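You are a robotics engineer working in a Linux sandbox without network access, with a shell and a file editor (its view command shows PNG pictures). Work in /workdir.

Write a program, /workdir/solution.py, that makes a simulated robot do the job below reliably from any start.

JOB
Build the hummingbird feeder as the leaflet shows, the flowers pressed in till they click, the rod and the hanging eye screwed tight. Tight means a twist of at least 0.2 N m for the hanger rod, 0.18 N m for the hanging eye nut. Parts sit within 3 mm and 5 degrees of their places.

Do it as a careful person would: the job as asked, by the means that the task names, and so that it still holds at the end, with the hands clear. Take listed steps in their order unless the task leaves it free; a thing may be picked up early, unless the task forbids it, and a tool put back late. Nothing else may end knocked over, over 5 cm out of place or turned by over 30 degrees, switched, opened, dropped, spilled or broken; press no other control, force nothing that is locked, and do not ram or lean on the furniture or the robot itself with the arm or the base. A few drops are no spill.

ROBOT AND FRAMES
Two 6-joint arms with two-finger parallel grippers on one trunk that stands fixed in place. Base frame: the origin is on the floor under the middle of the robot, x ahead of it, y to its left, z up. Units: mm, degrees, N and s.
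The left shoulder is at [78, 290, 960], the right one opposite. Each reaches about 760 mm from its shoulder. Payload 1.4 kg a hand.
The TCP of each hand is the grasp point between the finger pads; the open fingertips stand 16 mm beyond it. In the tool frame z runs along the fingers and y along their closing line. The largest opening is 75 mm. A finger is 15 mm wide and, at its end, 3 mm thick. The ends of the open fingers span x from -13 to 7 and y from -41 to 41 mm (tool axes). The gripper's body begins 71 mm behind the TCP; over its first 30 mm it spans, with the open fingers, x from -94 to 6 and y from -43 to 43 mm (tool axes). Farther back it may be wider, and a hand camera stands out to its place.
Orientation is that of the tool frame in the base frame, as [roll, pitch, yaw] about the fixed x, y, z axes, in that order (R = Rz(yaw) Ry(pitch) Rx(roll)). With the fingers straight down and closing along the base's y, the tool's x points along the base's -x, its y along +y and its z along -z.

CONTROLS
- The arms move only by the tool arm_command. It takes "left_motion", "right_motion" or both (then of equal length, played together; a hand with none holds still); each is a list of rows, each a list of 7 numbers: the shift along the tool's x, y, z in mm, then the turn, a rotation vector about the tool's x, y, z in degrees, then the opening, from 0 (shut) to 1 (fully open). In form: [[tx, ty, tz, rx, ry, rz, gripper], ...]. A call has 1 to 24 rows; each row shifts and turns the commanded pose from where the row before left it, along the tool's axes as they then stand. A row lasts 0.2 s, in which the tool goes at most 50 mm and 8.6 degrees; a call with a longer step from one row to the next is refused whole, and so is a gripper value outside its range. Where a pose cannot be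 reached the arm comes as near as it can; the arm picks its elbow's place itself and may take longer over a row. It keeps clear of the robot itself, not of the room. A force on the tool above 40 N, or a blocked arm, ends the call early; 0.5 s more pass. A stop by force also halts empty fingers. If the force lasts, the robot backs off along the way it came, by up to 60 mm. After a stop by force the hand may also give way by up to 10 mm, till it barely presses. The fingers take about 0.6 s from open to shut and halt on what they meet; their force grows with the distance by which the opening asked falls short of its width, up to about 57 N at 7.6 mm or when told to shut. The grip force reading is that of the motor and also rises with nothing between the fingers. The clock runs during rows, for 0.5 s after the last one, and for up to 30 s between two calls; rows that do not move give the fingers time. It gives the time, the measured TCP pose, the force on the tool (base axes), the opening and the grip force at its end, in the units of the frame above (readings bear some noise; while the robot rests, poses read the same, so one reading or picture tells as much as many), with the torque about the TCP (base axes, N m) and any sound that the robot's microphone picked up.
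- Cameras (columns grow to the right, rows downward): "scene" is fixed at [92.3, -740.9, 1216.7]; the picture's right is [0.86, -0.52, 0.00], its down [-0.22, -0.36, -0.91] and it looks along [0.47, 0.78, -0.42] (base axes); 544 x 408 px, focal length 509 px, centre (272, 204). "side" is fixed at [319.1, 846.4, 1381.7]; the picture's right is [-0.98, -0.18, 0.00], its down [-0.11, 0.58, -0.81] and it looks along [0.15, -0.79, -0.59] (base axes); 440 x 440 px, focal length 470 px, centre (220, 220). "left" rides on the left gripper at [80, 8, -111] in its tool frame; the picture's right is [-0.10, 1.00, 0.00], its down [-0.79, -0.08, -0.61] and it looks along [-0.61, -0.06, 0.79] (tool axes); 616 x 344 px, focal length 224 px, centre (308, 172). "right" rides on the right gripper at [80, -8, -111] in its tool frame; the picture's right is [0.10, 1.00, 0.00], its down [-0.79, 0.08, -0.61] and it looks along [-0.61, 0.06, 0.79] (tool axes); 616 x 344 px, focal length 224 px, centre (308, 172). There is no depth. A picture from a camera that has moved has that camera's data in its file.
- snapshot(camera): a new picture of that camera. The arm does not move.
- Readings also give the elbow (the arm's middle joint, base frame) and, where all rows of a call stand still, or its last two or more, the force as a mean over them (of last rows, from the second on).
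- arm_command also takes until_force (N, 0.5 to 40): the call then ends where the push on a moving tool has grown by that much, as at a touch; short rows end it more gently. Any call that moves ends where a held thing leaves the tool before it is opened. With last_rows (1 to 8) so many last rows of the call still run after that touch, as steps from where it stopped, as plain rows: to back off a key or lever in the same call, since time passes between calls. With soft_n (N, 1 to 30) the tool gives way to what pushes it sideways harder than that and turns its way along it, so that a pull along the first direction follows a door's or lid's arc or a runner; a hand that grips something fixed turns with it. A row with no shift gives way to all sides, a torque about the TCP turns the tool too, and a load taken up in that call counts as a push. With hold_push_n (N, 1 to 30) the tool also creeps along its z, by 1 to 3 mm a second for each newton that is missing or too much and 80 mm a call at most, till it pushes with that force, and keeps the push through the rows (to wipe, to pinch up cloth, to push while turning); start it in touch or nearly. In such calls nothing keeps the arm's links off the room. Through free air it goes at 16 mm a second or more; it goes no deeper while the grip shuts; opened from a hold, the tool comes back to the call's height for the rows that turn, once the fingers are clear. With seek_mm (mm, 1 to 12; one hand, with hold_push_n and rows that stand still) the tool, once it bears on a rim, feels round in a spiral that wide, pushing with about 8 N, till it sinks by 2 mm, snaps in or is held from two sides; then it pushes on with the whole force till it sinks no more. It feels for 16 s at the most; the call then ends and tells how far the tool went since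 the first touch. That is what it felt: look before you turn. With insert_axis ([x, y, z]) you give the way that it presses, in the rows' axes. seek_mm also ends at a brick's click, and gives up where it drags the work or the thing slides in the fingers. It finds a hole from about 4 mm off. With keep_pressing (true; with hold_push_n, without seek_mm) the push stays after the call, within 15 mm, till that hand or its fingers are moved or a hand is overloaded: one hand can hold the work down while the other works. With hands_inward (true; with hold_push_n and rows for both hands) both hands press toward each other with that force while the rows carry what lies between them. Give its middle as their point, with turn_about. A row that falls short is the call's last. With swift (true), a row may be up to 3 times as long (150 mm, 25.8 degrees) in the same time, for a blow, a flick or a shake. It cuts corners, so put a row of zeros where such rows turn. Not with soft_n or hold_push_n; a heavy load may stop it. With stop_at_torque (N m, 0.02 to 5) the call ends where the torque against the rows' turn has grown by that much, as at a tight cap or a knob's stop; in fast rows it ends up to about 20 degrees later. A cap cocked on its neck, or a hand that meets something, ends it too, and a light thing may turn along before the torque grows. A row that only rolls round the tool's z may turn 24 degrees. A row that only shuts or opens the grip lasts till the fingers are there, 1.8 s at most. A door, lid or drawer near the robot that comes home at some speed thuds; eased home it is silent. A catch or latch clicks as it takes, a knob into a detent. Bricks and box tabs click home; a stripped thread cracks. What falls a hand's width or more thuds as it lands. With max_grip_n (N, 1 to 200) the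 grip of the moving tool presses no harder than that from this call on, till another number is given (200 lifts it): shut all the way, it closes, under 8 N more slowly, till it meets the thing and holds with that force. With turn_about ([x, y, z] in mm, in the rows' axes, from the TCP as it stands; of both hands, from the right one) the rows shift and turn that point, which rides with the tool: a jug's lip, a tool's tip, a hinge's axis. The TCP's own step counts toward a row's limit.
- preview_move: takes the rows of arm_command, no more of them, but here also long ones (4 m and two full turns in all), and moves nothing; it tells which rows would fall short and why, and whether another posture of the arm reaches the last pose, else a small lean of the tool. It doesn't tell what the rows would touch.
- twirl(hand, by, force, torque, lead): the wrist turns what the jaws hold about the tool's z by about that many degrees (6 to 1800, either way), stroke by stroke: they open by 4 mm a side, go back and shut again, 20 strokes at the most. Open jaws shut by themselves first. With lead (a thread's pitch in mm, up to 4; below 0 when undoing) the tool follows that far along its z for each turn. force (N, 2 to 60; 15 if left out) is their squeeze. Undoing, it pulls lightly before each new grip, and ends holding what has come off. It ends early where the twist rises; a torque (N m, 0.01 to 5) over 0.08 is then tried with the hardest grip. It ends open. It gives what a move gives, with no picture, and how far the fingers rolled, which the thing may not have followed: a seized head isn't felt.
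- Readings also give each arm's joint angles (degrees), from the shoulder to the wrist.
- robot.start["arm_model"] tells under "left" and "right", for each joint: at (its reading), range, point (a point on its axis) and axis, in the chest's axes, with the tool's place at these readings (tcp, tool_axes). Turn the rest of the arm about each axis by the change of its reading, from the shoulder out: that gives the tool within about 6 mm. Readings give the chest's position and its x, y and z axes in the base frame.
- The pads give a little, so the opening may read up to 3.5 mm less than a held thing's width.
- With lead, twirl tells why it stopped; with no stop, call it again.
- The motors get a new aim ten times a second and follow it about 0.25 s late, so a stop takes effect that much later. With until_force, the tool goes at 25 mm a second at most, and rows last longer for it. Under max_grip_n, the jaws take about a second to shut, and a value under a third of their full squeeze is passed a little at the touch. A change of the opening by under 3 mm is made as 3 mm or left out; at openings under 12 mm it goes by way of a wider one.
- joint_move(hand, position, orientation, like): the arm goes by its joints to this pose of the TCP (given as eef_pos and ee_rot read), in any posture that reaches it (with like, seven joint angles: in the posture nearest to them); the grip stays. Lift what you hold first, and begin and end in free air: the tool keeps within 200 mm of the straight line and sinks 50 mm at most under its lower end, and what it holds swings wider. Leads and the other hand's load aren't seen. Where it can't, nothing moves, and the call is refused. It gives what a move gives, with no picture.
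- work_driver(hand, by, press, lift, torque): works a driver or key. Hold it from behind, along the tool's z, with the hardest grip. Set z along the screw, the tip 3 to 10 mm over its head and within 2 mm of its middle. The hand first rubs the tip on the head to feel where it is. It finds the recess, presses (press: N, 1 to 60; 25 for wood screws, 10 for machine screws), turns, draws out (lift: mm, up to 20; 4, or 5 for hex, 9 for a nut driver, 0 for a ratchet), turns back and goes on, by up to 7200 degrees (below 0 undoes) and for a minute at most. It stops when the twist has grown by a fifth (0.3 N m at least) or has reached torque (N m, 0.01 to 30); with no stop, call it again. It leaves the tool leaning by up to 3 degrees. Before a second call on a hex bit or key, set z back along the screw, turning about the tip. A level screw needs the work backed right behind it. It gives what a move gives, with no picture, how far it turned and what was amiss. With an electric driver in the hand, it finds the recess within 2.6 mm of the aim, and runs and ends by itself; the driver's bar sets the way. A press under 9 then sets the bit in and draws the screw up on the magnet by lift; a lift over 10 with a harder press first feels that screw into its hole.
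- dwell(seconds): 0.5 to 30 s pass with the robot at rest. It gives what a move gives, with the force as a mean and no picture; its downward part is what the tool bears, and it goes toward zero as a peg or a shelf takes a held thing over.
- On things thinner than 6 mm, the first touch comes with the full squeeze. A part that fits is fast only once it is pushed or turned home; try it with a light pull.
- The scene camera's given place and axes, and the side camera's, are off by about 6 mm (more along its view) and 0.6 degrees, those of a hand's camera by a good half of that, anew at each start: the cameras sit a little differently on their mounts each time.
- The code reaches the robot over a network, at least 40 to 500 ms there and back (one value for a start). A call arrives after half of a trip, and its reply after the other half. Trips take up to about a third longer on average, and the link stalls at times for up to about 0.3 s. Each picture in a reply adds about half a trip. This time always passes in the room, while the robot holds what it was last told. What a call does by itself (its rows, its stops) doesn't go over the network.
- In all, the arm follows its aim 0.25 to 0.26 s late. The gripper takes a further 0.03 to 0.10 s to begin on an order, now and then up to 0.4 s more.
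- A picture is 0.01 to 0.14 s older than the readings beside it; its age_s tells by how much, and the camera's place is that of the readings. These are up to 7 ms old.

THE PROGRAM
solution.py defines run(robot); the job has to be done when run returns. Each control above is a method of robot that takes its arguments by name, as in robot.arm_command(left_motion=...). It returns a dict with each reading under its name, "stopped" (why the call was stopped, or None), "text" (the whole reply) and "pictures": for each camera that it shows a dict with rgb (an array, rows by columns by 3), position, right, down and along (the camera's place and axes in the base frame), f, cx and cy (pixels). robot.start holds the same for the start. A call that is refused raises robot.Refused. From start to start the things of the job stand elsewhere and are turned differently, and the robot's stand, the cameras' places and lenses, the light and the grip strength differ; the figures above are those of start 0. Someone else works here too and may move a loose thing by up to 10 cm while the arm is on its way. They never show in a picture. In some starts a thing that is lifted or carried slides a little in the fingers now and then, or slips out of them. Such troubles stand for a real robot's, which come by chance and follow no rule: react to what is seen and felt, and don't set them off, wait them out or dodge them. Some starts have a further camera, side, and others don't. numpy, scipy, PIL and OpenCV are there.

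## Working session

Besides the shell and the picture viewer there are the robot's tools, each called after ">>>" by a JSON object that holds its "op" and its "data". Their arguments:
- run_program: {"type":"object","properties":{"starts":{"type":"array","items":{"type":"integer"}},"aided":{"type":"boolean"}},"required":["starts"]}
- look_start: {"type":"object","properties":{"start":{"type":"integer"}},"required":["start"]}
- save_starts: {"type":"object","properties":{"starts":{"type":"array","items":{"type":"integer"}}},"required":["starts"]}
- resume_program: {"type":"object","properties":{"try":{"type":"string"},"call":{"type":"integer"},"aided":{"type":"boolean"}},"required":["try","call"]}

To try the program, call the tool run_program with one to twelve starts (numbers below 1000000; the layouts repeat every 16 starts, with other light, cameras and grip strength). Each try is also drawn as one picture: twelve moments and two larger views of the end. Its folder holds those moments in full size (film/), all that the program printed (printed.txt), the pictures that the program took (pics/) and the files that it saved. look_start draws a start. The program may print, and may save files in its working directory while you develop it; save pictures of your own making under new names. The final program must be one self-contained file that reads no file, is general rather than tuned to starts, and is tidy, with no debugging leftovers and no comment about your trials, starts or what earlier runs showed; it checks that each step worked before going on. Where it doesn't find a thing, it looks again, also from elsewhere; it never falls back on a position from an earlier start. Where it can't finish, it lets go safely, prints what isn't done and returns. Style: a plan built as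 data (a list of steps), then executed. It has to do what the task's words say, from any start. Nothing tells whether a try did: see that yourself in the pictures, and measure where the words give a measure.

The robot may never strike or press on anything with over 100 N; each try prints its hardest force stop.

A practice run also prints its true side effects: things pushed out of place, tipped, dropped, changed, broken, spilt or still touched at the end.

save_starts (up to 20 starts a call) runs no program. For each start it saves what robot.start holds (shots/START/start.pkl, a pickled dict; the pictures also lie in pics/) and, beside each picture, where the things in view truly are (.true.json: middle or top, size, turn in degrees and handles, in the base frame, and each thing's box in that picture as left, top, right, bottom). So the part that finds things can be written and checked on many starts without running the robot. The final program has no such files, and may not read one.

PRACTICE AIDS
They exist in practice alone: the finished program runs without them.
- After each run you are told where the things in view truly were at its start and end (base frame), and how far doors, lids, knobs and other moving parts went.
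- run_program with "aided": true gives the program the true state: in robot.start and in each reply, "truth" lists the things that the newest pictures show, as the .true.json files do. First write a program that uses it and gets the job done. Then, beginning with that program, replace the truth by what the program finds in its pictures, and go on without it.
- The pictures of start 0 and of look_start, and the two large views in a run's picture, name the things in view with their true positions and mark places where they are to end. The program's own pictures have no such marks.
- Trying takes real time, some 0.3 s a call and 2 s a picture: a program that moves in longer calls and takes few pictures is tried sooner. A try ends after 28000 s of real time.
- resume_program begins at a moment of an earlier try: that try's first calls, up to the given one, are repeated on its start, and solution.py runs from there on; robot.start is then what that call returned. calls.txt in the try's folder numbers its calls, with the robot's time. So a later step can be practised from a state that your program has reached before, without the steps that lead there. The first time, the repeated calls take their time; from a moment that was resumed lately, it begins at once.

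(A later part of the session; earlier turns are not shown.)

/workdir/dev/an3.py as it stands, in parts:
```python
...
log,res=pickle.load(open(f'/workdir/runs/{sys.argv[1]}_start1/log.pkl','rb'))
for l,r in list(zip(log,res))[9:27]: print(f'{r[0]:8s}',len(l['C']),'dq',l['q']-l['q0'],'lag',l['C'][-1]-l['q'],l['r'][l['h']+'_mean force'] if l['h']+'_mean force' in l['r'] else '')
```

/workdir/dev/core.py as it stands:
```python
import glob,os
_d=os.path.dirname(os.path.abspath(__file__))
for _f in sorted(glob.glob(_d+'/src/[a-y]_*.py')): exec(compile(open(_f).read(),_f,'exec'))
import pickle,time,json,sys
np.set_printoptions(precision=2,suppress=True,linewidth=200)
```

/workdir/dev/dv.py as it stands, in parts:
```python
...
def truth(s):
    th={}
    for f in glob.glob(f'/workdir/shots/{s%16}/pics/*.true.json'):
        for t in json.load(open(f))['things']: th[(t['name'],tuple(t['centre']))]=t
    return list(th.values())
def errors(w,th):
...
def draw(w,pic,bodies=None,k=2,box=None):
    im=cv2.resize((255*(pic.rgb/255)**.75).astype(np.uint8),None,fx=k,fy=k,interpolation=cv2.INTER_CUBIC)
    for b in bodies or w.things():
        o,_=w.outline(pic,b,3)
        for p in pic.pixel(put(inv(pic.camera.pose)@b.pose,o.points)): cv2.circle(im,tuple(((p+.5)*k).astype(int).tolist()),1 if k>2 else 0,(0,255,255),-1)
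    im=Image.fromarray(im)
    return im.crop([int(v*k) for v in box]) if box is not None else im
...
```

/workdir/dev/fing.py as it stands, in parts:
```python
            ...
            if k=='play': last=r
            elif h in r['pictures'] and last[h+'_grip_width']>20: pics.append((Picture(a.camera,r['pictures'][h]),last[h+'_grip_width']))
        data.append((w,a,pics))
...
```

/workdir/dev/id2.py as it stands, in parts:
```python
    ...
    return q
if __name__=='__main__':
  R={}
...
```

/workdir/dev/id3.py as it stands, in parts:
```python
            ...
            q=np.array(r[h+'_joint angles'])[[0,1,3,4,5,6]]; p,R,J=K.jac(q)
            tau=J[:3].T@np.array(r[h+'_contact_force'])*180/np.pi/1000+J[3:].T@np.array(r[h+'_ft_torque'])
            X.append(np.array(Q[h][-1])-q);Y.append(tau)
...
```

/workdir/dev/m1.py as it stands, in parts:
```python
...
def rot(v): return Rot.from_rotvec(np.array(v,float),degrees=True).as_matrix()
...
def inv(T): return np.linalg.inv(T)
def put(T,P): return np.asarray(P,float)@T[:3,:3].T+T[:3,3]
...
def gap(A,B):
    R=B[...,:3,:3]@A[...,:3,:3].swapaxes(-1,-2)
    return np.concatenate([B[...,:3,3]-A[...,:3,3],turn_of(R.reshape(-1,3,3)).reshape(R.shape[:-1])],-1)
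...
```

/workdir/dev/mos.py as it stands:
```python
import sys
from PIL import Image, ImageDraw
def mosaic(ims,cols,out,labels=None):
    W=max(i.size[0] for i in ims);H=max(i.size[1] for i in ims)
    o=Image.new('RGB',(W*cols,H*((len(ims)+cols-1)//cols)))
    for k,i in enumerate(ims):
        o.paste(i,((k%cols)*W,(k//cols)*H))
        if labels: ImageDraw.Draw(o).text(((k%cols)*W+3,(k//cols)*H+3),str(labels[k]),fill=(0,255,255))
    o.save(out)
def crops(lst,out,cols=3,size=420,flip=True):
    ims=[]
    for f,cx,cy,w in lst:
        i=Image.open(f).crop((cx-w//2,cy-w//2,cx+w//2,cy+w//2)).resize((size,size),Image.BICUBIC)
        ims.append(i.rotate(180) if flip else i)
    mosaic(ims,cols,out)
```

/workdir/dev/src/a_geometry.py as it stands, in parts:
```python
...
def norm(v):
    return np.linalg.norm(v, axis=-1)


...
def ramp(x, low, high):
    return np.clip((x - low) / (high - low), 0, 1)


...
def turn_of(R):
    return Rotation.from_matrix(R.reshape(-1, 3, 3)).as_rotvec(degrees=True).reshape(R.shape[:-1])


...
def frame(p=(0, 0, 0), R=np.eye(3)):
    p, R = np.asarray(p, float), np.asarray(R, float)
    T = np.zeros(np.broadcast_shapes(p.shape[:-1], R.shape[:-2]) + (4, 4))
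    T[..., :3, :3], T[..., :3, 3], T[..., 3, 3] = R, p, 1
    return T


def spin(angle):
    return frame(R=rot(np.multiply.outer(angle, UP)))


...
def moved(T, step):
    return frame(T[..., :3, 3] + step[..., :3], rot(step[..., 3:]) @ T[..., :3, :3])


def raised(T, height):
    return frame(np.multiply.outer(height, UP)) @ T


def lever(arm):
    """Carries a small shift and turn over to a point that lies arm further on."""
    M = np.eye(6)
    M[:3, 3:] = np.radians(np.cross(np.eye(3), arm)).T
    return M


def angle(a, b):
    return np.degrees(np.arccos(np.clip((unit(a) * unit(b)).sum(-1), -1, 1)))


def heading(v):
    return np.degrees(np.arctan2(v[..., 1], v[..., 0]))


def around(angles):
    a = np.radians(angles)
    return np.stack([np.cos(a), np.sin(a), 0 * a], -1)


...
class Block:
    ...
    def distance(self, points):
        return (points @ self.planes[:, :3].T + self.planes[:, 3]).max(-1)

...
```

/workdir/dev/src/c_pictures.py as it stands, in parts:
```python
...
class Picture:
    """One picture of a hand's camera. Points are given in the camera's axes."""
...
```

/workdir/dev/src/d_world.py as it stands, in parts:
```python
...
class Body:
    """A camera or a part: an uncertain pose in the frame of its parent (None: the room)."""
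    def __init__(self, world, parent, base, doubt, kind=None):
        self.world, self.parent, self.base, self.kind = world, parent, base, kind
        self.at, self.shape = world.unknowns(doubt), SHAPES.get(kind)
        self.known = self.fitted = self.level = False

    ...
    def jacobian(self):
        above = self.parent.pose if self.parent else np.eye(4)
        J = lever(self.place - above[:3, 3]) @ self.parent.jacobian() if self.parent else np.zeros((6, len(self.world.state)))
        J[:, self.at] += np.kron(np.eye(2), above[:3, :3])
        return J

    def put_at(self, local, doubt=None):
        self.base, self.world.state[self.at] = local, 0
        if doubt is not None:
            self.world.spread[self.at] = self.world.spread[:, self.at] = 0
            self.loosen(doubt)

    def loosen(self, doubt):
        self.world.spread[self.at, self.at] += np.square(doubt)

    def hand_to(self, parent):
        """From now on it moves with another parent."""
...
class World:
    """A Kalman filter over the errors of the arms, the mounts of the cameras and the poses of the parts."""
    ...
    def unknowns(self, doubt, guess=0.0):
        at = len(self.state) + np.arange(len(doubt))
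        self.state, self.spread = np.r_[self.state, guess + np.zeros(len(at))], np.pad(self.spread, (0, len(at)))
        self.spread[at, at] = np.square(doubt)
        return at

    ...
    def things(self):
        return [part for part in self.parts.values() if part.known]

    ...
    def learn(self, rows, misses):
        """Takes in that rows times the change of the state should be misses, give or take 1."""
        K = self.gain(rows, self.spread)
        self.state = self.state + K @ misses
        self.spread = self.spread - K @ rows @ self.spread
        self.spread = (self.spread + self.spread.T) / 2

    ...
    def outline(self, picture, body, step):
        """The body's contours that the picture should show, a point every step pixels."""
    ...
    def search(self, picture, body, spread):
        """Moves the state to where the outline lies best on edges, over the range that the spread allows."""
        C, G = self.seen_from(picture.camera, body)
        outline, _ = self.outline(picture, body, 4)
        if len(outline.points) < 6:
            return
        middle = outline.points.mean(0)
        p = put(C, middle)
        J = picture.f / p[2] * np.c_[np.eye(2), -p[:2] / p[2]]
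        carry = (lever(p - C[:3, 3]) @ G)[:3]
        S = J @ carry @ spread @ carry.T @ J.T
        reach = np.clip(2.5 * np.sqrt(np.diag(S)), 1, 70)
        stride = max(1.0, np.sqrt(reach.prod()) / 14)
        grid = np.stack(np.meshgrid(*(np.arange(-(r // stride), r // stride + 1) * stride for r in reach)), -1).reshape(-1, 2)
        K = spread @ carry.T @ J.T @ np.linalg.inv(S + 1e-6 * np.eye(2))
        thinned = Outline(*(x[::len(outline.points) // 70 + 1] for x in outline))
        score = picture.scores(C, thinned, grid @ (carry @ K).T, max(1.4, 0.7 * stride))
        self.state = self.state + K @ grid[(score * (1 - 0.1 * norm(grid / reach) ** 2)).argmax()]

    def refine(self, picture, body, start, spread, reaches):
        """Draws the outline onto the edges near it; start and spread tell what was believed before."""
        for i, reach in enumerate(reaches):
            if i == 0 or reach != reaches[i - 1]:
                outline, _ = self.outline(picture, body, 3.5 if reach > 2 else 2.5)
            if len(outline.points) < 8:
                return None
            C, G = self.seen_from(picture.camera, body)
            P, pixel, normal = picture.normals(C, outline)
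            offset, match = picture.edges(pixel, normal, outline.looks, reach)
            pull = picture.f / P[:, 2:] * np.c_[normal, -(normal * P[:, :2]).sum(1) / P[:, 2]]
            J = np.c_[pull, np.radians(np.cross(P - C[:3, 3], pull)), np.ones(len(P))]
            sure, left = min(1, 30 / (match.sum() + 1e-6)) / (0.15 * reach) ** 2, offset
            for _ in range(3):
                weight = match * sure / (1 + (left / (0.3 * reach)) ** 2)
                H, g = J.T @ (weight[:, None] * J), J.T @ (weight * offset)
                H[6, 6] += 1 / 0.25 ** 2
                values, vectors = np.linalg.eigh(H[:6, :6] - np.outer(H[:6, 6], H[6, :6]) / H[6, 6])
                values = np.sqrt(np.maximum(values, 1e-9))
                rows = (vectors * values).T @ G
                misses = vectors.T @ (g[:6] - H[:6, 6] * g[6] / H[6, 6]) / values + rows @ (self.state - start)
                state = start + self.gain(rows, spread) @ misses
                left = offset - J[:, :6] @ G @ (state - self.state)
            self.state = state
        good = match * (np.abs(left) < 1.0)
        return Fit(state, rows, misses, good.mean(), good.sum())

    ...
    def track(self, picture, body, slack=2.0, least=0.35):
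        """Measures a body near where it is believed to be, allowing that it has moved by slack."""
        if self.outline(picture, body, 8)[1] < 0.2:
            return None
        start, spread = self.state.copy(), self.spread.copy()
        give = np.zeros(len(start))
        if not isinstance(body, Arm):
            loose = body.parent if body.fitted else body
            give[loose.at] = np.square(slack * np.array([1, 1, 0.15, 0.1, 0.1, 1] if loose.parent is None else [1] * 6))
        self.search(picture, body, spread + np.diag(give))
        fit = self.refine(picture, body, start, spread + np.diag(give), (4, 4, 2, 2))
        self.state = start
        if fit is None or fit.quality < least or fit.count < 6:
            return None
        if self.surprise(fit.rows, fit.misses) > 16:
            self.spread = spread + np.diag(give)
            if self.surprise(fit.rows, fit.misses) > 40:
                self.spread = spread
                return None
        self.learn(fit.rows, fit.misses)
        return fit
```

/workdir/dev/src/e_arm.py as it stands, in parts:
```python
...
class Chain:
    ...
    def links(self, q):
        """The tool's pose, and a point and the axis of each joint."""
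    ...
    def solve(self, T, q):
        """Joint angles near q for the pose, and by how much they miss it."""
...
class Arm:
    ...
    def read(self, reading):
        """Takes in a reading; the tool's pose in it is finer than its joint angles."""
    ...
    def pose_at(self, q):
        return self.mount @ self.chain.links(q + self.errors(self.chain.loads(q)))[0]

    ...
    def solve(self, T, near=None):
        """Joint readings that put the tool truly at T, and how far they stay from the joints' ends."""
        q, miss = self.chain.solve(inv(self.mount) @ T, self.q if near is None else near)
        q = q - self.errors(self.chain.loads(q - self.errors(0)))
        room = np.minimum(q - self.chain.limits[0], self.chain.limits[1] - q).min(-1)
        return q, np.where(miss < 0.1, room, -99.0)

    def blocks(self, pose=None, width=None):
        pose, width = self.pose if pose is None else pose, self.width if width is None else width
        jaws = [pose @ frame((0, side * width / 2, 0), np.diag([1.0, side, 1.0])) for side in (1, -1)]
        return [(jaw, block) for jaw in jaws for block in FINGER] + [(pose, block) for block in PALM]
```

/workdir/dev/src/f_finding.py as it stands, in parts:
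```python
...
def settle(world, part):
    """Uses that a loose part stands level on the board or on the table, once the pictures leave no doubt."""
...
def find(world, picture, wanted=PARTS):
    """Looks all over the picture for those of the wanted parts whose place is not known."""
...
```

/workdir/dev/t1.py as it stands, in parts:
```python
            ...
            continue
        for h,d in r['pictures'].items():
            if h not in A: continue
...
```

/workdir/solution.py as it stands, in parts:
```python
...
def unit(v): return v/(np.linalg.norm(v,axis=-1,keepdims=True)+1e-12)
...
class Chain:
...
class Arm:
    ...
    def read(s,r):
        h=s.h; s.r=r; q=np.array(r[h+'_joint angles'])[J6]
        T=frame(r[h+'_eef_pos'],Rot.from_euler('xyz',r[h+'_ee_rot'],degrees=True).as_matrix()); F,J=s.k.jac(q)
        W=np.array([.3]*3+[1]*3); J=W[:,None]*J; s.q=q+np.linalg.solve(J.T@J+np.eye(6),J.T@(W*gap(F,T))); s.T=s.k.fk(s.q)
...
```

View /tmp/c.png

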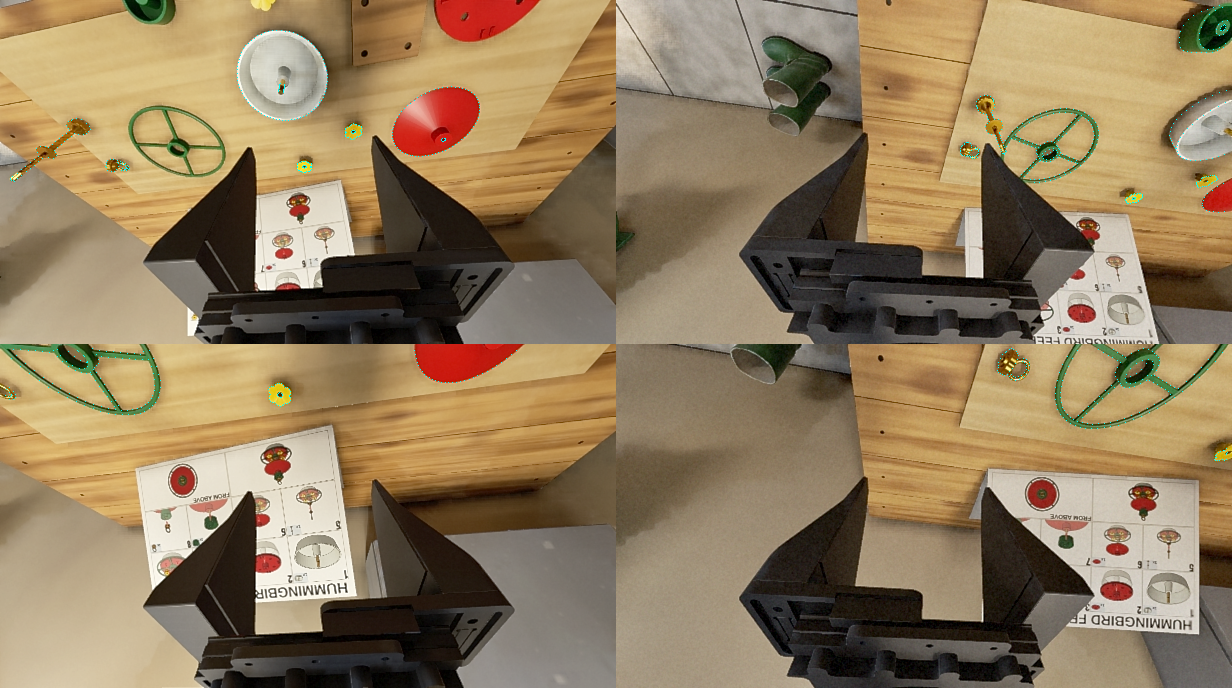

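```bash
cd /workdir/dev
python3 - <<'E'
s=open('src/d_world.py').read()
s=s.replace('''                values, vectors = np.linalg.eigh(H[:6, :6] - np.outer(H[:6, 6], H[6, :6]) / H[6, 6])
                values = np.sqrt(np.maximum(values, 1e-9))
                rows = (vectors * values).T @ G
                misses = vectors.T @ (g[:6] - H[:6, 6] * g[6] / H[6, 6]) / values + rows @ (self.state - start)
''','''                values, vectors = np.linalg.eigh(H[:6, :6] - np.outer(H[:6, 6], H[6, :6]) / H[6, 6])
                values = np.sqrt(np.maximum(values, 1e-9))
                A = (vectors * values).T
                soften = np.linalg.inv(np.linalg.cholesky(np.eye(6) + A @ floor @ A.T))
                rows = soften @ A @ G
                misses = soften @ (vectors.T @ (g[:6] - H[:6, 6] * g[6] / H[6, 6]) / values) + rows @ (self.state - start)
''')
s=s.replace('''            sure, left = min(''','''            middle = P.mean(0)
            floor = np.diag([0.1, 0.1, 0.1, 0.4, 0.4, 0.4]) ** 2 + np.pad(np.outer(middle, middle) * 0.003 ** 2, (0, 3))
            floor = lever(C[:3, 3] - middle) @ floor @ lever(C[:3, 3] - middle).T
            sure, left = min(''')
s=s.replace('''        self.search(picture, body, spread + np.diag(give))
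        fit = self.refine(picture, body, start, spread + np.diag(give), (4, 4, 2, 2))
''','''        vague = self.search(picture, body, spread + np.diag(give)) > 20
        fit = self.refine(picture, body, start, spread + np.diag(give), (9, 9, 4, 4, 2, 2)[0 if vague else 2:])
''')
s=s.replace('''        if len(outline.points) < 6:
            return
''','''        if len(outline.points) < 6:
            return 0
''')
s=s.replace('''** 2)).argmax()]
''','''** 2)).argmax()]
        return reach.max()
''')
open('src/d_world.py','w').write(s)
E
cat > src/g_hand.py <<'E'


# ---------------------------------------------------------------- moving

FRICTION = np.array([0.36, 1.35, 0.82, 0.75, 0.58, 0.66])
SAG = np.array([0.0, -0.25, -0.12, -0.05, 0.0, 0.0])
ELASTIC = np.array([0.25, 0.065, 0.11, 0.11, 0.14, 0.1])
DELAY = np.array([0.0, 0.05, 0.06, 0.08, 0.1, 0.08])
LIFT = np.array([0.0, -1.0, 0.0, 1.0, 0.0, 0.0])
OPEN = 75.0


class Trouble(Exception):
    """A step did not work."""


def pointing(azimuth, pitch, roll=0.0):
    """Tool axes with the fingers leaning by pitch from straight down toward the azimuth."""
    return (rot(np.multiply.outer(azimuth, UP)) @ rot(np.multiply.outer(pitch, (0, -1, 0)))
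            @ rot(np.multiply.outer(roll, UP)) @ np.diag([-1.0, 1.0, -1.0]))


def eased(count):
    return (1 - np.cos(np.pi * np.arange(1, count + 1) / count))[:, None] / 2


class Hand(Arm):
    """Drives an arm. Each joint trails its command by its friction, so the command leads it by as much."""

    def __init__(self, robot, world, side):
        super().__init__(world, robot.start, side)
        self.robot, self.reading = robot, robot.start
        self.command, self.grip, self.held = self.q.copy(), 1.0, None
        self.trail = np.c_[FRICTION, SAG]
        self.trail_spread = np.tile(np.diag([0.12, 0.12]) ** 2, (6, 1, 1))

    @property
    def force(self):
        return np.array(self.reading.get(self.side + '_mean force', self.reading[self.side + '_contact_force']))

    def note(self, reading):
        self.reading = reading
        for arm in self.world.arms:
            arm.read(reading)

    def send(self, commands, **options):
        poses = self.chain.links(np.vstack([self.command, commands]))[0]
        steps = inv(poses[:-1]) @ poses[1:]
        rows = np.c_[steps[:, :3, 3], turn_of(steps[:, :3, :3]), np.full(len(steps), self.grip)]
        if (norm(rows[:, :3]) > 49).any() or (norm(rows[:, 3:6]) > 8.5).any():
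            options['swift'] = True
        for first in range(0, len(rows), 24):
            self.note(self.robot.arm_command(**{self.side + '_motion': rows[first:first + 24].tolist()}, **options))
            if self.reading['stopped']:
                return False
        self.command = np.array(commands[-1])
        return True

    def follow(self, path, rest=2, free=True, **options):
        """Takes the joints along the path, a row for each of its points."""
        start, at, lead, way, commands = self.q, self.q, self.command - self.q, np.zeros(6), []
        speeds = np.gradient(np.vstack([start, path, path[-1]]), axis=0)[1:-1] / 0.2
        speeds[-1] = 0
        for q, speed in zip(path, speeds):
            moves = np.abs(q - at) > 0.12
            way = np.where(moves, np.sign(q - at), way)
            lead = np.where(moves, way * self.trail[:, 0] + self.trail[:, 1], lead)
            at = np.where(moves | (np.sign(q - at) == way), q, at)
            commands.append(at + lead + DELAY * speed)
        done = self.send(commands + commands[-1:] * rest, **options)
        if done and free and rest > 1:
            self.learn_trail(way * (np.abs(self.q - start) > 0.6))
        return done

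    def learn_trail(self, way):
        for j in np.flatnonzero(way):
            row, spread = np.array([way[j], 1.0]), self.trail_spread[j] + np.diag([0.03, 0.06]) ** 2
            gain = spread @ row / (row @ spread @ row + 0.1 ** 2)
            self.trail[j] += gain * (self.command[j] - self.q[j] - row @ self.trail[j])
            self.trail_spread[j] = spread - np.outer(gain, row @ spread)

    def line(self, goal, speed=110, **options):
        """Moves the tool straight to a true pose."""
        step = gap(self.pose, goal)
        length = max(norm(step[:3]), 2.5 * norm(step[3:]))
        path, room = self.solve(moved(self.pose, eased(int(6 * length / speed + 0.25 * np.sqrt(length)) + 1) * step))
        if room.min() < -2:
            raise Trouble('the %s arm does not reach' % self.side)
        return self.follow(path, **options)

    def clearance(self, poses, points, width):
        """For each tool pose, the gripper's distance from the nearest of the points (80 at most)."""
        low = np.min([put(pose, block.corners)[..., 2].min(-1) for pose, block in self.blocks(poses, width)], 0)
        points = points[points[:, 2] > low.min() - 40]
        points = points[norm(points[:, None] - put(poses[::3], (-20, 0, -90))).min(1) < 260]
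        near = np.full(len(poses), 80.0)
        for pose, block in self.blocks(poses, width) if len(points) else ():
            near = np.minimum(near, block.distance(put(inv(pose), points)).min(-1))
        return near, low

    def cloud(self):
        """Points on this arm and on what it holds, for the other arm to keep away from."""
        joints = self.chain.links(self.q)[1]
        corners = [put(pose, (block.corners[:, None] + block.corners).reshape(-1, 3)[::3] / 2) for pose, block in self.blocks()]
        forearm = line(joints[2], joints[3], 40)[0][:, None] + 45 * np.r_[np.eye(3), -np.eye(3)]
        load = [put(self.held.pose, self.held.shape.cloud)] if self.held else []
        return np.concatenate(corners + load + [forearm.reshape(-1, 3)])

    def obstacles(self, skip=()):
        clouds = [put(part.pose, part.shape.cloud) for part in self.world.things()
                  if part not in skip and not isinstance(part.parent, Arm)]
        return np.concatenate(clouds + [arm.cloud() for arm in self.world.arms if arm is not self])

    def room_along(self, path, points):
        """The distance of the gripper and of what it holds from the points and the board, along a path."""
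        poses = self.pose_at(path)
        near, low = self.clearance(poses, points, self.width)
        if self.held:
            load = put(poses @ self.held.local, self.held.shape.cloud[::4])
            middle, bottom, top = load.mean(1), load[..., 2].min(1), load[..., 2].max(1)
            radius = norm((load - middle[:, None])[..., :2]).max(1)
            aside = norm(points[None, :, :2] - middle[:, None, :2]) - radius[:, None]
            apart = np.maximum(bottom[:, None] - points[:, 2], points[:, 2] - top[:, None])
            near, low = np.minimum(near, np.maximum(aside, apart).min(1)), np.minimum(low, bottom)
        return np.minimum(near, low - self.world.board - BOARD)

    def travel(self, q, speed=60, **options):
        """Goes by the joints to q, rising over whatever is in the way."""
        points, u = self.obstacles(), np.linspace(0, 1, 25)[:, None]
        ends = self.room_along(np.array([self.q, q]), points)
        best = None
        for height in (0, 4, 8, 13, 19, 26):
            wait = min(0.25, height / 60)
            across = ramp(u, wait / 2, 1 - wait / 2)
            hump = np.sin(np.pi / 2 * np.minimum(ramp(u, 0, 0.35), ramp(u, 1, 0.65)))
            path = self.q + (q - self.q) * (3 * across ** 2 - 2 * across ** 3 if height else u) + height * hump * LIFT
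            path = np.clip(path, np.minimum(self.chain.limits[0] + 3, np.minimum(self.q, q)),
                           np.maximum(self.chain.limits[1] - 3, np.maximum(self.q, q)))
            tool = self.pose_at(path)[:, :3, 3]
            wanted = np.minimum(25, np.minimum(ends[0] - 2 + 0.25 * norm(tool - tool[0]), ends[1] - 2 + 0.25 * norm(tool - tool[-1])))
            spare = (self.room_along(path, points) - wanted).min()
            if best is None or spare > best[0]:
                best = spare, path
            if spare > 0:
                break
        if best[0] < -12:
            raise Trouble('no free way for the %s arm' % self.side)
        length = np.r_[0, np.cumsum(np.abs(np.diff(best[1], axis=0) * (1.2, 1.2, 1, 0.8, 0.7, 0.55)).max(1) + 1e-9)]
        stations = eased(int(6 * length[-1] / speed + 0.5 * np.sqrt(length[-1])) + 1)[:, 0] * length[-1]
        return self.follow(np.array([np.interp(stations, length, joint) for joint in best[1].T]).T, **options)

    def seed(self, poses):
        """Rough joint angles for tool poses, from which to solve."""
        wrist = put(poses, (-44, 0, -166)) - self.chain.points[0]
        q = np.zeros(poses.shape[:-2] + (6,)) + (0, 35, 90, 35, 90, 0)
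        q[..., 0] = -heading(wrist)
        q[..., 5] = (heading(wrist) - heading(poses[..., :3, 1]) + 270) % 360 - 180
        q[..., 5] = np.clip(-q[..., 5] * self.chain.axes[5] @ self.chain.tool[:3, 2] if False else q[..., 5], -125, 125)
        return q

    def reach(self, poses):
        return self.solve(poses, self.seed(poses))

    def go(self, pose, **options):
        q, room = self.reach(pose)
        if room < -2:
            raise Trouble('the %s arm does not reach' % self.side)
        return self.travel(q, **options)

    def set_fingers(self, width, force=None):
        self.grip = float(np.clip(width / OPEN, 0, 1))
        return self.send([self.command], **({'max_grip_n': force} if force else {}))

    def trim(self, point, shift, along=UP):
        """Moves a point of the tool by a small shift, across the direction along.

        A joint that sticks still gives a little. That is used first, and the wrist slips for the rest.
        """
        T, J = self.chain.jacobian(self.q)
        J = (lever(point - self.pose[:3, 3]) @ J)[:3]
        across = np.eye(3) - 0.9 * np.outer(along, along)
        lead = self.command - self.q - self.trail[:, 1]
        low, high = (ELASTIC * (way * 0.85 * self.trail[:, 0] - lead) for way in (-1, 1))
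        A, wanted = across @ J, across @ shift
        give = lsq_linear(np.r_[A, 0.6 * np.eye(6)], np.r_[wanted, np.zeros(6)], (np.minimum(low, -1e-4), np.maximum(high, 1e-4))).x
        command = self.command + give / ELASTIC
        if norm(A @ give - wanted) > 0.35:
            slip = np.linalg.lstsq(A[:, 3:5], wanted + A[:, :3] @ (ELASTIC * lead)[:3], rcond=None)[0]
            command[:3] = (self.q + self.trail[:, 1])[:3]
            for j, step in zip((3, 4), slip):
                command[j] = self.q[j] + self.trail[j, 1] + (step + np.sign(step) * self.trail[j, 0] if abs(step) > 0.12 else 0)
        return self.send([command] * 3)

    def picture(self):
        return Picture(self.camera, self.robot.snapshot(camera=self.side)['pictures'][self.side])
E
cat > /tmp/a.py <<'E'
from dv import *
class R: start=pickle.load(open('/workdir/shots/0/start.pkl','rb'))
w=World(); h=Hand(R,w,'left')
for az,p,r in ((0,0,0),(0,0,30),(20,0,0),(20,30,-70),(90,40,0),(-100,20,0),(0,-20,100)):
    T=frame((430,250,800),pointing(az,p,r)); print(az,p,r,h.seed(T),h.reach(T))
E
python3 - < /tmp/a.py; python3 t1.py 1 7 15| grep s/pic | cut -c1-400
```

```text
0 0 0 [ 6.9 35.  90.  35.  90.  -6.9] (array([ 6.9 , 41.14, 90.29, 48.35, 90.  ,  6.9 ]), array(39.65))
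0 0 30 [  3.94  35.    90.    35.    90.   -33.94] (array([ 3.93, 39.59, 93.05, 47.14, 89.99, 33.94]), array(40.86))
20 0 0 [  4.87  35.    90.    35.    90.   -24.87] (array([ 4.87, 40.32, 91.75, 47.71, 89.99, 24.87]), array(40.29))
20 30 -70 [19.52 35.   90.   35.   90.   27.68] (array([ 19.53,  24.8 , 124.33,   6.38, 108.64, -34.44]), array(50.67))
90 40 0 [  18.4   35.    90.    35.    90.  -108.4] (array([  21.29,   23.07,  119.86,   47.75,  129.21, -130.  ]), array(-99.))
-100 20 0 [ 5.35 35.   90.   35.   90.   94.65] (array([  0.58,  12.22, 133.99,  30.58,  63.18, 130.  ]), array(-99.))
0 -20 100 [   0.92   35.     90.     35.     90.   -101.55] (array([   8.23,   28.5 ,  104.15,   67.65,   99.22, -130.  ]), array(-99.))
1 0.51s/pic missing first ['flower 4'] missing [] rms [0.31 0.79 0.29 0.02] bad {'flower 4': [-1.0, -2.0, 2.0, 0.0]} unlevel ['flower 4']
7 0.46s/pic missing first ['cup'] missing [] rms [2.37 4.3  0.96 0.07] bad {'basin': [-2.0, 4.0, 1.0, 0.0], 'ring': [-2.0, 3.0, 1.0, 0.0], 'cover': [-2.0, 4.0, 1.0, 0.0], 'roof': [3.0, -1.0, 1.0, 0.0], 'cup': [-1.0, 3.0, 1.0, 0.0], 'flower 1': [-2.0, 4.0, 2.0, 0.0], 'flower 2': [-1.0, 3.0, 1.0, 0.0], 'flower 3': [7.0, 21.0, -2.0, 0.0], 'flower 4': [-14.0, -8.0, 3.0, 63.0], 'rod': [3.0, -10.0, -3.0
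15 0.64s/pic missing first [] missing [] rms [0.36 0.67 0.33 0.05] bad {'flower 3': [6.0, 9.0, -5.0, 77.0], 'flower 4': [-3.0, -5.0, 4.0, 69.0], 'nut': [372.0, -2.0, 12.0, -20.0]} unlevel ['flower 4']
```

```bash
cd /workdir/dev; python3 - <<'E'
s=open('src/g_hand.py').read()
a=s.index("        q[..., 5] = (heading(wrist)"); b=s.index("        return q\n",a)
s=s[:a]+"        q[..., 5] = np.clip((heading(poses[..., :3, 1]) - heading(wrist) + 90) % 360 - 180, -125, 125)\n"+s[b:]
s=s.replace("self.clearance(poses, points, self.width)","self.clearance(poses, points, self.width if self.held else max(self.width, self.grip * OPEN))")
open('src/g_hand.py','w').write(s)
s=open('src/d_world.py').read()
s=s.replace("self.at, self.shape = world.unknowns(doubt), SHAPES.get(kind)","self.at = world.unknowns(doubt)")
s=s.replace('''    @property
    def local(self):''','''    @property
    def shape(self):
        return SHAPES[self.kind]

    @property
    def local(self):''')
open('src/d_world.py','w').write(s)
E
cat > src/h_grasps.py <<'E'


# ---------------------------------------------------------------- choosing grasps

Hold = namedtuple('Hold', 'height width floor depth force')
HOLDS = {'basin': Hold(56, 6.6, 39, 0, 30), 'cover': Hold(21, 25.6, 11.5, 4, 35), 'ring': Hold(10, 37.2, 2.5, 4, 30),
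         'flower': Hold(22, 30, 13.5, 5, 15), 'rod': Hold(104, 5.6, 84, 0, 40), 'roof': Hold(35, 26.8, 26.5, 4, 35),
         'cup': Hold(16, 51.5, 3, 3, 20), 'nut': Hold(8, 26, 2, 8, 30)}
AZIMUTHS = np.arange(24) * 15.0
BACK = frame((0, 0, -50))

Grasp = namedtuple('Grasp', 'cost hand tool turn opening')


def grips(hold, pitches, first):
    """Tool poses in the part's frame, by azimuth and pitch, each as deep as the fingertips may go."""
    R = pointing(first + AZIMUTHS[:, None], pitches[None, :])
    sunk = np.max([-(R @ (x + 1.5, 0, TIP))[..., 2] for x in (6.4, -5.5)], 0) - (hold.height - hold.floor)
    depth = np.clip(sunk / np.maximum(-R[..., 2, 2], 0.3), hold.depth, 12.5)
    return frame(hold.height * UP, R) @ frame(np.stack([np.full(depth.shape, 1.5), 0 * depth, -depth], -1))


def strain(hand, *poses):
    """A cost for each tool pose, infinite unless the arm also reaches the further poses that belong to it."""
    cost = np.full(poses[0].shape[:-2], np.inf)
    down = poses[0][..., 2, 2] < -0.45
    if down.any():
        solved = [hand.reach(pose[down]) for pose in poses]
        room, q = np.min([room for _, room in solved], 0), solved[0][0]
        lean = angle(poses[0][down][:, :3, 2], -UP)
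        cost[down] = np.where(room > 3, 2 * ramp(room, 18, 3) ** 2 + (lean / 35) ** 2 + (q[:, 5] / 110) ** 2 + ((q[:, 4] - 90) / 50) ** 2, np.inf)
    return cost


def crowding(hand, pose, points, width, floor):
    """A cost for how near the gripper comes to things, at the pose and on its way there."""
    near, low = hand.clearance(pose @ frame(np.outer((0, -15, -35), UP)), points, width)
    palm = min(put(pose, block.corners)[:, 2].min() for block in PALM + FINGER[2:]) - hand.world.board
    if near.min() < 2.5 or low[0] < floor + 1.5 or palm < 8:
        return np.inf
    return 3 * ramp(near.min(), 10, 2.5) ** 2 + 2 * ramp(palm, 25, 8) ** 2


def best_grasp(hand, part, goal, turns, rise, hold=None):
    """The best way for a hand to take the part and to set it down, from rise above, at the goal turned by one of turns."""
    hold, pose = hold or HOLDS[part.kind], part.pose
    upright = angle(pose[:3, 2], UP) < 25
    pitches = np.arange(-30, 56, 7.5) if upright else np.arange(-60, 61, 5.0)
    tools = grips(hold, pitches, 0 if upright else heading(pose[2, :3]))
    taking, placing = pose @ tools, goal @ tools
    take = strain(hand, taking, taking @ BACK) + np.where(np.abs(taking[..., 2, 1]) < (0.45 if upright else 0.2), 0, np.inf)
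    place = strain(hand, placing, raised(placing, rise), placing @ BACK) + ((pitches - 12) / 45) ** 2
    steps = np.round(np.asarray(turns) / 15).astype(int)
    costs = take[:, None] + place[(np.arange(24)[:, None] + steps) % 24]
    points, floor = hand.obstacles(), put(pose, part.shape.cloud)[:, 2].min()
    others = np.r_[hand.obstacles(skip=[part]), put(goal, part.shape.cloud)[:0]]
    opening, memo, best = min(OPEN, hold.width + 20), {}, None
    for index in np.argsort(costs, axis=None)[:400]:
        i, k, j = np.unravel_index(index, costs.shape)
        cost, n = costs[i, k, j], (i + steps[k]) % 24
        if not np.isfinite(cost) or best and cost > best.cost - 0.1:
            break
        if (i, j) not in memo:
            memo[i, j] = min((crowding(hand, taking[i, j], points, width, floor) + extra, width)
                             for width, extra in ((opening, 0), (hold.width + 11, 2.2)))
        if np.isfinite(memo[i, j][0]) and (n, j, 0) not in memo:
            memo[n, j, 0] = crowding(hand, placing[n, j], others, hold.width + 8, hand.world.board)
        cost += memo[i, j][0] + memo.get((n, j, 0), 0)
        if np.isfinite(cost) and (best is None or cost < best.cost):
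            best = Grasp(cost, hand, tools[i, j], turns[k], memo[i, j][1])
    return best
E
cat > src/i_builder.py <<'E'


# ---------------------------------------------------------------- skills

LOOKOUTS = [((330, 330, 1000), 0), ((470, 200, 1000), 10), ((300, 130, 1010), -8), ((500, 380, 980), 15)]


class Builder:
    def __init__(self, robot):
        self.robot, self.world = robot, World()
        self.left, self.right = self.hands = [Hand(robot, self.world, side) for side in ('left', 'right')]
        self.parts = self.world.parts
        for name in PARTS:
            self.parts[name] = Body(self.world, None, np.eye(4), np.zeros(6), name.split()[0])
        self.basin = self.parts['basin']

    def other(self, hand):
        return self.right if hand is self.left else self.left

    # ---- looking

    def study(self, hand, picture, parts):
        """Measures those of the parts that the picture shows; returns the ones that it confirms."""
        seen = []
        for part in parts:
            if part.known and self.world.track(picture, part, 3.0 if part.parent is None else 1.5):
                settle(self.world, part)
                seen.append(part)
        return seen

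    def landmarks(self, hand, count):
        """The loose parts that this camera sees best."""
        eye = hand.camera.pose
        loose = [part for part in self.world.things() if part.parent is None and part.kind != 'nut'
                 and angle(part.place - eye[:3, 3], eye[:3, 2]) < 52 and norm(part.place - eye[:3, 3]) < 480]
        return sorted(loose, key=lambda part: norm(part.place - eye[:3, 3]) / part.shape.size)[:count]

    def overview(self, hand, picture=None):
        picture = picture or hand.picture()
        if hand.width > 40 and not hand.held:
            self.world.track(picture, hand)
        self.study(hand, picture, self.landmarks(hand, 11))
        find(self.world, picture)
        return picture

    def lookout(self, hand, index):
        (x, y, z), pitch = LOOKOUTS[index]
        place = np.array([x, y if hand is self.left else -y + 60, z])
        if not hand.held:
            hand.grip = 1.0
        hand.go(frame(place, pointing(0.5 * heading(place - hand.chain.points[0]), pitch)))

    def survey(self):
        for hand in self.hands:
            self.overview(hand, Picture(hand.camera, self.robot.start['pictures'][hand.side]))
        for index in (1, 0):
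            for hand in self.hands:
                self.lookout(hand, index)
                self.overview(hand)

    def look(self, hand, *parts, marks=1):
        picture = hand.picture()
        self.study(hand, picture, [part for part in self.landmarks(hand, marks + 1) if part not in parts][:marks])
        return self.study(hand, picture, parts), picture

    # ---- taking

    def choose(self, part, goal, turns, rise, hands=None, hold=None):
        found = [best_grasp(hand, part, goal, turns, rise, hold) for hand in hands or self.hands]
        return min((grasp for grasp in found if grasp), key=lambda grasp: grasp.cost, default=None)

    def take(self, part, grasp, hold=None):
        hand, hold = grasp.hand, hold or HOLDS[part.kind]
        hand.grip = grasp.opening / OPEN
        hand.go(part.pose @ grasp.tool @ BACK)
        for back in (16, 0):
            if not self.look(hand, part)[0] and back:
                raise Trouble('the %s is not where it was' % part.kind)
            hand.line(part.pose @ grasp.tool @ frame((0, 0, -back)), speed=70)
        for _ in range(2):
            if norm(gap(hand.pose, part.pose @ grasp.tool)[:3]) > 1.8:
                hand.line(part.pose @ grasp.tool, speed=40)
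        hand.set_fingers(0, hold.force)
        if abs(hand.width - hold.width + 1) > 4:
            raise Trouble('the fingers missed the %s' % part.kind)
        self.attach(hand, part, hold)

    def attach(self, hand, part, hold):
        """The fingers have shut on a round part, which centres it between them."""
        part.hand_to(hand)
        hand.held, part.level, part.fitted = part, False, False
        part.loosen([0.7, 3, 0.7, 4, 1.5, 0.5])
        local, rows = part.local, np.zeros((2, len(self.world.state)))
        rows[0, part.at] = lever(local[:3, 2] * hold.height)[1] / 0.4
        rows[1, part.at[3:]] = np.cross(local[:3, 2], (0, 1, 0)) / 1.5
        self.world.learn(rows, -np.array([put(local, hold.height * UP)[1] / 0.4, np.degrees(local[1, 2]) / 1.5]))

    def tool_for(self, hand, goal):
        """The tool pose that brings the held part to the goal; of a round part, with the least turn."""
        return goal @ inv(hand.held.local)

    def let_go(self, hand, parent=None):
        part = hand.held
        part.hand_to(parent)
        hand.held, part.fitted = None, parent is not None
        part.loosen([0.7, 0.7, 1, 0.7, 0.7, 1])
        hand.set_fingers(min(OPEN, hand.width + 11))
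        hand.line(hand.pose @ BACK)

    def observer_pose(self, hand, point):
        """A pose from which this hand's camera sees the point from the side, out of the other hand's way."""
        azimuth, best = heading(point - hand.chain.points[0]), None
        points = hand.obstacles()
        for distance in (200, 240, 290, 350):
            for pitch in (45, 35):
                for turn in (0, 15, -15):
                    R = pointing(azimuth + turn, pitch)
                    sight = R @ hand.camera.local[:3, :3] @ unit(np.array([0, -0.45, 1]))
                    pose = frame(point - distance * sight - R @ hand.camera.local[:3, 3], R)
                    near, low = hand.clearance(pose[None], points, 30)
                    if hand.reach(pose)[1] > 4 and near[0] > 35 and low[0] > self.world.board + 35:
                        return pose
E
cat > devlib.py <<'E'
import pickle, time, os
np.set_printoptions(precision=1,suppress=True,linewidth=200)
NAME={'basin':'nectar basin','cover':'feeder cover','ring':'perch ring','roof':'feeder rain roof','cup':'ant moat cup','rod':'hanger rod','nut':'hanging eye nut','flower':'flower port'}
import sys,io
class _P(pickle.Pickler):
    def persistent_id(s,o):
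        if isinstance(o,Rec): return 'robot'
        if isinstance(o,type) and o.__name__ in globals() and globals()[o.__name__] is o and o.__module__==Rec.__module__: return o.__name__
class _U(pickle.Unpickler):
    def persistent_load(s,i): return s.robot if i=='robot' else globals()[i]
def dumps(o):
    f=io.BytesIO(); _P(f).dump(o); return f.getvalue()
def loads(b,robot=None):
    u=_U(io.BytesIO(b)); u.robot=robot; return u.load()
class Rec:
    def __init__(s,robot,n=0): s.robot=robot; s.start=robot.start; s.Refused=robot.Refused; s.n=n; s.b=None; s.t=robot.start.get('time',0); s.truth=None; s.f=open('log.pkl','wb'); s.txt=open('log.txt','w'); s.w(('start',0,None,{k:v for k,v in robot.start.items()},None))
    def w(s,x): pickle.dump(x,s.f); s.f.flush()
    def say(s,*a): print(f'[{s.n} {s.t:.0f}]',*a,file=s.txt,flush=True)
    def __getattr__(s,k):
        def call(**kw):
            pre=dumps(s.b) if k=='snapshot' and s.b and kw['camera']!='scene' else None
            r=getattr(s.robot,k)(**kw); s.n+=1; s.t=r.get('time',s.t); s.truth=r.get('truth',s.truth); s.w((k,s.n,kw,r,pre))
            if r.get('stopped'): s.say('STOPPED',r['stopped'])
            for l in r['text'].split('\n'):
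                if 'sound' in l or 'heard' in l: s.say('SOUND',l)
            return r
        return call
    def mark(s,name): open(f'ck_{name}.pkl','wb').write(pickle.dumps((s.n,dumps(s.b)))); s.say('CHECKPOINT',name)
    def true(s,*kinds,fresh=True):
        if fresh: s.snapshot(camera='scene')
        b=[np.array(t['centre']) for t in s.truth if t['name']==NAME['basin']]; o=[]
        for t in s.truth:
            for k in kinds:
                if t['name']==NAME[k]:
                    d=np.array(t['centre'])-(b[0]*[1,1,0]+[0,0,744] if b and k!='basin' else 0)
                    if k!='flower' or norm(d[:2])<70: o.append(f"{k} {d.astype(int).tolist()} yaw {t['yaw']:.0f} tilt {t['tilt']}")
        return ' | '.join(o)
def resume(robot,path):
    n,b=pickle.load(open(path,'rb')); R=Rec(robot,n); R.b=loads(b,R); return R,R.b
def fresh(robot):
    R=Rec(robot); R.b=Builder(R); return R,R.b
E
cat > mk.sh <<'E'
#!/bin/bash
cd /workdir/dev; cat src/[a-y]_*.py devlib.py $1 > ../solution.py; python3 -c "import ast;ast.parse(open('/workdir/solution.py').read())"
E
chmod +x mk.sh; echo "exec(open(_d+'/devlib.py').read()); np.set_printoptions(precision=2)" >> core.py
cat > e1.py <<'E'
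def run(robot):
    R,b=fresh(robot); say=R.say
    b.survey(); say({n:p.place.round().tolist() if p.known else None for n,p in b.parts.items()}); R.mark('survey')
    cover=b.parts['cover']; seat=frame((0,0,27.))
    t=time.process_time(); g=b.choose(cover,b.basin.pose@seat,AZIMUTHS,60); h=g.hand; say(g.cost,h.side,g.turn,angle(g.tool[:3,2],-UP),time.process_time()-t)
    b.take(cover,g); say('took',h.width,h.reading[h.side+'_finger_force'],cover.local[:3,3],R.true('cover'))
    h.line(raised(h.pose,40)); say(len(b.look(h,cover)[0]),cover.local[:3,3],R.true('cover'))
    def goal(z): return b.basin.pose@frame((0,0,z))@spin(g.turn)
    h.go(b.tool_for(h,goal(85))); o=b.other(h); p=b.observer_pose(o,put(b.basin.pose,(0,0,60)))
    if p is not None: o.go(p)
    def rel():
        d=inv(b.basin.pose)@cover.pose; return np.r_[d[:3,3],angle(d[:3,2],UP)]
    def both():
        s=[[p.kind for p in b.look(x,cover,b.basin)[0]] for x in (h,o)]; say(s,'rel',rel(),'F',h.force,R.true('cover','basin'))
    both(); R.mark('hover')
    h.line(b.tool_for(h,goal(72)),speed=40); both()
    for _ in range(3):
        h.trim(cover.place,(goal(0)[:3,3]-cover.place)*(1,1,0)); say('trim',rel()); both()
    R.mark('aligned')
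    for z in (66,60,54,48,42,36,30,25,22):
        ok=h.line(b.tool_for(h,goal(z)),speed=25,free=False); say(z,ok,'rel',rel(),'F',h.force,R.true('cover','basin'))
        if not ok or rel()[2]>z+5: break
    b.let_go(h,b.basin); both(); R.mark('cover')
    say(R.preview_move(**{h.side+'_motion':[[0,0,0,0,0,0,1]]})['text'])
    say(R.preview_move(**{h.side+'_motion':[[0,0,900,0,0,0,1]]})['text'])
E
./mk.sh e1.py
cat > fake.py <<'E'
from dv import *
class Fake:
    Refused=RuntimeError
    def __init__(s,n):
        s.start=pickle.load(open(f'/workdir/shots/{n}/start.pkl','rb')); s.k={h:Chain(s.start,h) for h in ('left','right')}; s.q={h:k.zero.copy() for h,k in s.k.items()}; s.T={h:k.tool for h,k in s.k.items()}; s.c=dict(s.q); s.t=0; s.w={h:75. for h in s.k}; s.b=None
    def reading(s):
        r=dict(time=s.t,stopped=None,text='',truth=[])
        for h,k in s.k.items():
            T=k.links(s.q[h])[0]; r.update({h+'_eef_pos':T[:3,3],h+'_ee_rot':Rotation.from_matrix(T[:3,:3]).as_euler('xyz',degrees=True),h+'_joint angles':np.insert(s.q[h],2,0),h+'_grip_width':s.w[h],h+'_contact_force':[0,0,0],h+'_ft_torque':[0,0,0],h+'_finger_force':0})
        return r
    def arm_command(s,**kw):
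        for h,k in s.k.items():
            for row in kw.get(h+'_motion',[]):
                assert norm(np.array(row[:3]))<(150 if kw.get('swift') else 50) and norm(np.array(row[3:6]))<(25.8 if kw.get('swift') else 8.6),row
                s.T[h]=s.T[h]@frame(row[:3],rot(row[3:6])); s.c[h]=k.solve(s.T[h],s.c[h])[0]; s.q[h]=np.clip(s.q[h],s.c[h]-SAG-FRICTION,s.c[h]-SAG+FRICTION); s.t+=.2; s.w[h]=row[6]*75
        s.t+=.7; return s.reading()
    def snapshot(s,camera): s.t+=.3; return dict(text='',pictures={camera:s.start['pictures'][camera]})
def placed(n):
    F=Fake(n); b=Builder(F); th=truth(n); fl=[t for t in th if t['name']==NAME['flower']]
    for name,p in b.parts.items():
        ts=fl[int(name[-1])-1:][:1] if p.kind=='flower' else [t for t in th if t['name']==NAME[p.kind]]
        if not ts: continue
        t=ts[0]; R=rot(t['yaw']*UP)@rot((t['tilt'],0,0)); p.put_at(frame(t['centre']-R@p.shape.middle,R),[1]*6); p.known=True
    return F,b
if __name__=='__main__':
    for n in range(16):
        F,b=placed(n); o=[]
        for i in (1,0):
            for h in b.hands: b.lookout(h,i)
        t0=time.time()
        for name,z,rise in (('cover',27,60),('ring',36,45),('roof',120,80),('cup',160,45),('rod',55,30)):
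            g=b.choose(b.parts[name],b.basin.pose@frame((0,0,z)),AZIMUTHS if name!='ring' else np.arange(4)*90.,rise) if b.parts[name].known else None
            o.append(f'{name} {g.hand.side[0]} {g.cost:.1f} {angle(g.tool[:3,2],-UP):.0f}' if g else name+' -')
        print(n,round(F.t),o,round(time.time()-t0,1))
E
python3 fake.py
```

```text
Traceback (most recent call last):
  File "/workdir/dev/fake.py", line 29, in <module>
    for h in b.hands: b.lookout(h,i)
                      ~~~~~~~~~^^^^^
  File "/workdir/dev/src/i_builder.py", line 51, in lookout
    hand.go(frame(place, pointing(0.5 * heading(place - hand.chain.points[0]), pitch)))
    ~~~~~~~^^^^^^^^^^^^^^^^^^^^^^^^^^^^^^^^^^^^^^^^^^^^^^^^^^^^^^^^^^^^^^^^^^^^^^^^^^^^
  File "/workdir/dev/src/g_hand.py", line 166, in go
    raise Trouble('the %s arm does not reach' % self.side)
core.Trouble: the right arm does not reach
```

```bash
cd /workdir/dev; python3 - <<'E'
s=open('src/i_builder.py').read()
s=s.replace("LOOKOUTS = [((330, 330, 1000), 0), ((470, 200, 1000), 10), ((300, 130, 1010), -8), ((500, 380, 980), 15)]","""LOOKOUTS = {'left': [(270, 10, 1000, 0), (425, -8, 975, 12), (290, -35, 995, -5), (480, 18, 965, 18)],
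            'right': [(270, 0, 1000, 0), (425, 16, 975, 12), (290, 45, 995, -5), (480, -8, 965, 18)]}""")
s=s.replace("""        (x, y, z), pitch = LOOKOUTS[index]
        place = np.array([x, y if hand is self.left else -y + 60, z])
""","""        radius, azimuth, height, pitch = LOOKOUTS[hand.side][index]
        place = np.append((hand.chain.points[0] + radius * around(azimuth))[:2], height)
""").replace("pointing(0.5 * heading(place - hand.chain.points[0]), pitch)","pointing(0.6 * azimuth, pitch)")
open('src/i_builder.py','w').write(s)
E
python3 fake.py
```

```text
0 10 ['cover l 4.0 23', 'ring r 2.6 30', 'roof l 4.3 38', 'cup l 2.7 38', 'rod r 3.5 38'] 3.1
1 10 ['cover l 3.1 0', 'ring l 0.2 0', 'roof l 3.0 30', 'cup l 0.9 23', 'rod l 3.8 38'] 3.4
2 10 ['cover l 3.1 0', 'ring l 3.5 38', 'roof l 2.3 23', 'cup l 0.4 15', 'rod l 6.0 53'] 3.6
3 10 ['cover l 3.1 15', 'ring r 1.2 23', 'roof l 3.5 30', 'cup r 1.7 30', 'rod r 2.7 30'] 3.6
4 11 ['cover l 3.1 8', 'ring l 0.2 8', 'roof l 2.8 30', 'cup l 1.7 30', 'rod r 4.7 45'] 3.0
5 10 ['cover l 3.1 0', 'ring l 1.0 23', 'roof l 1.7 15', 'cup l 0.3 15', 'rod l 3.8 38'] 2.9
6 11 ['cover l 3.9 23', 'ring r 2.7 38', 'roof l 5.0 45', 'cup l 1.7 30', 'rod r 4.6 45'] 2.9
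7 10 ['cover l 3.1 15', 'ring r 1.2 23', 'roof l 2.8 30', 'cup l 1.8 30', 'rod r 2.7 30'] 2.9
8 10 ['cover l 3.1 8', 'ring l 2.7 38', 'roof l 3.9 30', 'cup l 0.4 15', 'rod r 4.7 45'] 2.7
9 10 ['cover l 3.1 8', 'ring r 1.7 23', 'roof l 4.1 38', 'cup l 1.1 23', 'rod r 2.7 30'] 2.9
10 10 ['cover l 3.1 0', 'ring l 0.3 8', 'roof l 2.8 30', 'cup l 0.9 23', 'rod l 4.8 45'] 2.7
11 10 ['cover l 3.1 8', 'ring l 3.4 38', 'roof l 2.3 23', 'cup l 0.4 15', 'rod r 4.6 45'] 3.2
12 11 ['cover l 3.1 0', 'ring l 0.5 15', 'roof l 5.2 45', 'cup l 1.7 30', 'rod r 4.7 45'] 2.7
13 10 ['cover l 3.1 8', 'ring r 2.0 30', 'roof l 3.0 30', 'cup l 0.9 23', 'rod r 3.6 38'] 2.9
14 10 ['cover l 3.1 15', 'ring r 0.2 8', 'roof l 4.3 38', 'cup r 1.7 30', 'rod r 1.2 15'] 3.1
15 10 ['cover l 3.1 8', 'ring l 1.1 23', 'roof l 4.2 38', 'cup l 0.5 15', 'rod l 4.8 45'] 2.6
```

```bash
cd /workdir/dev; ./mk.sh e1.py
```

```text
(no output)
```

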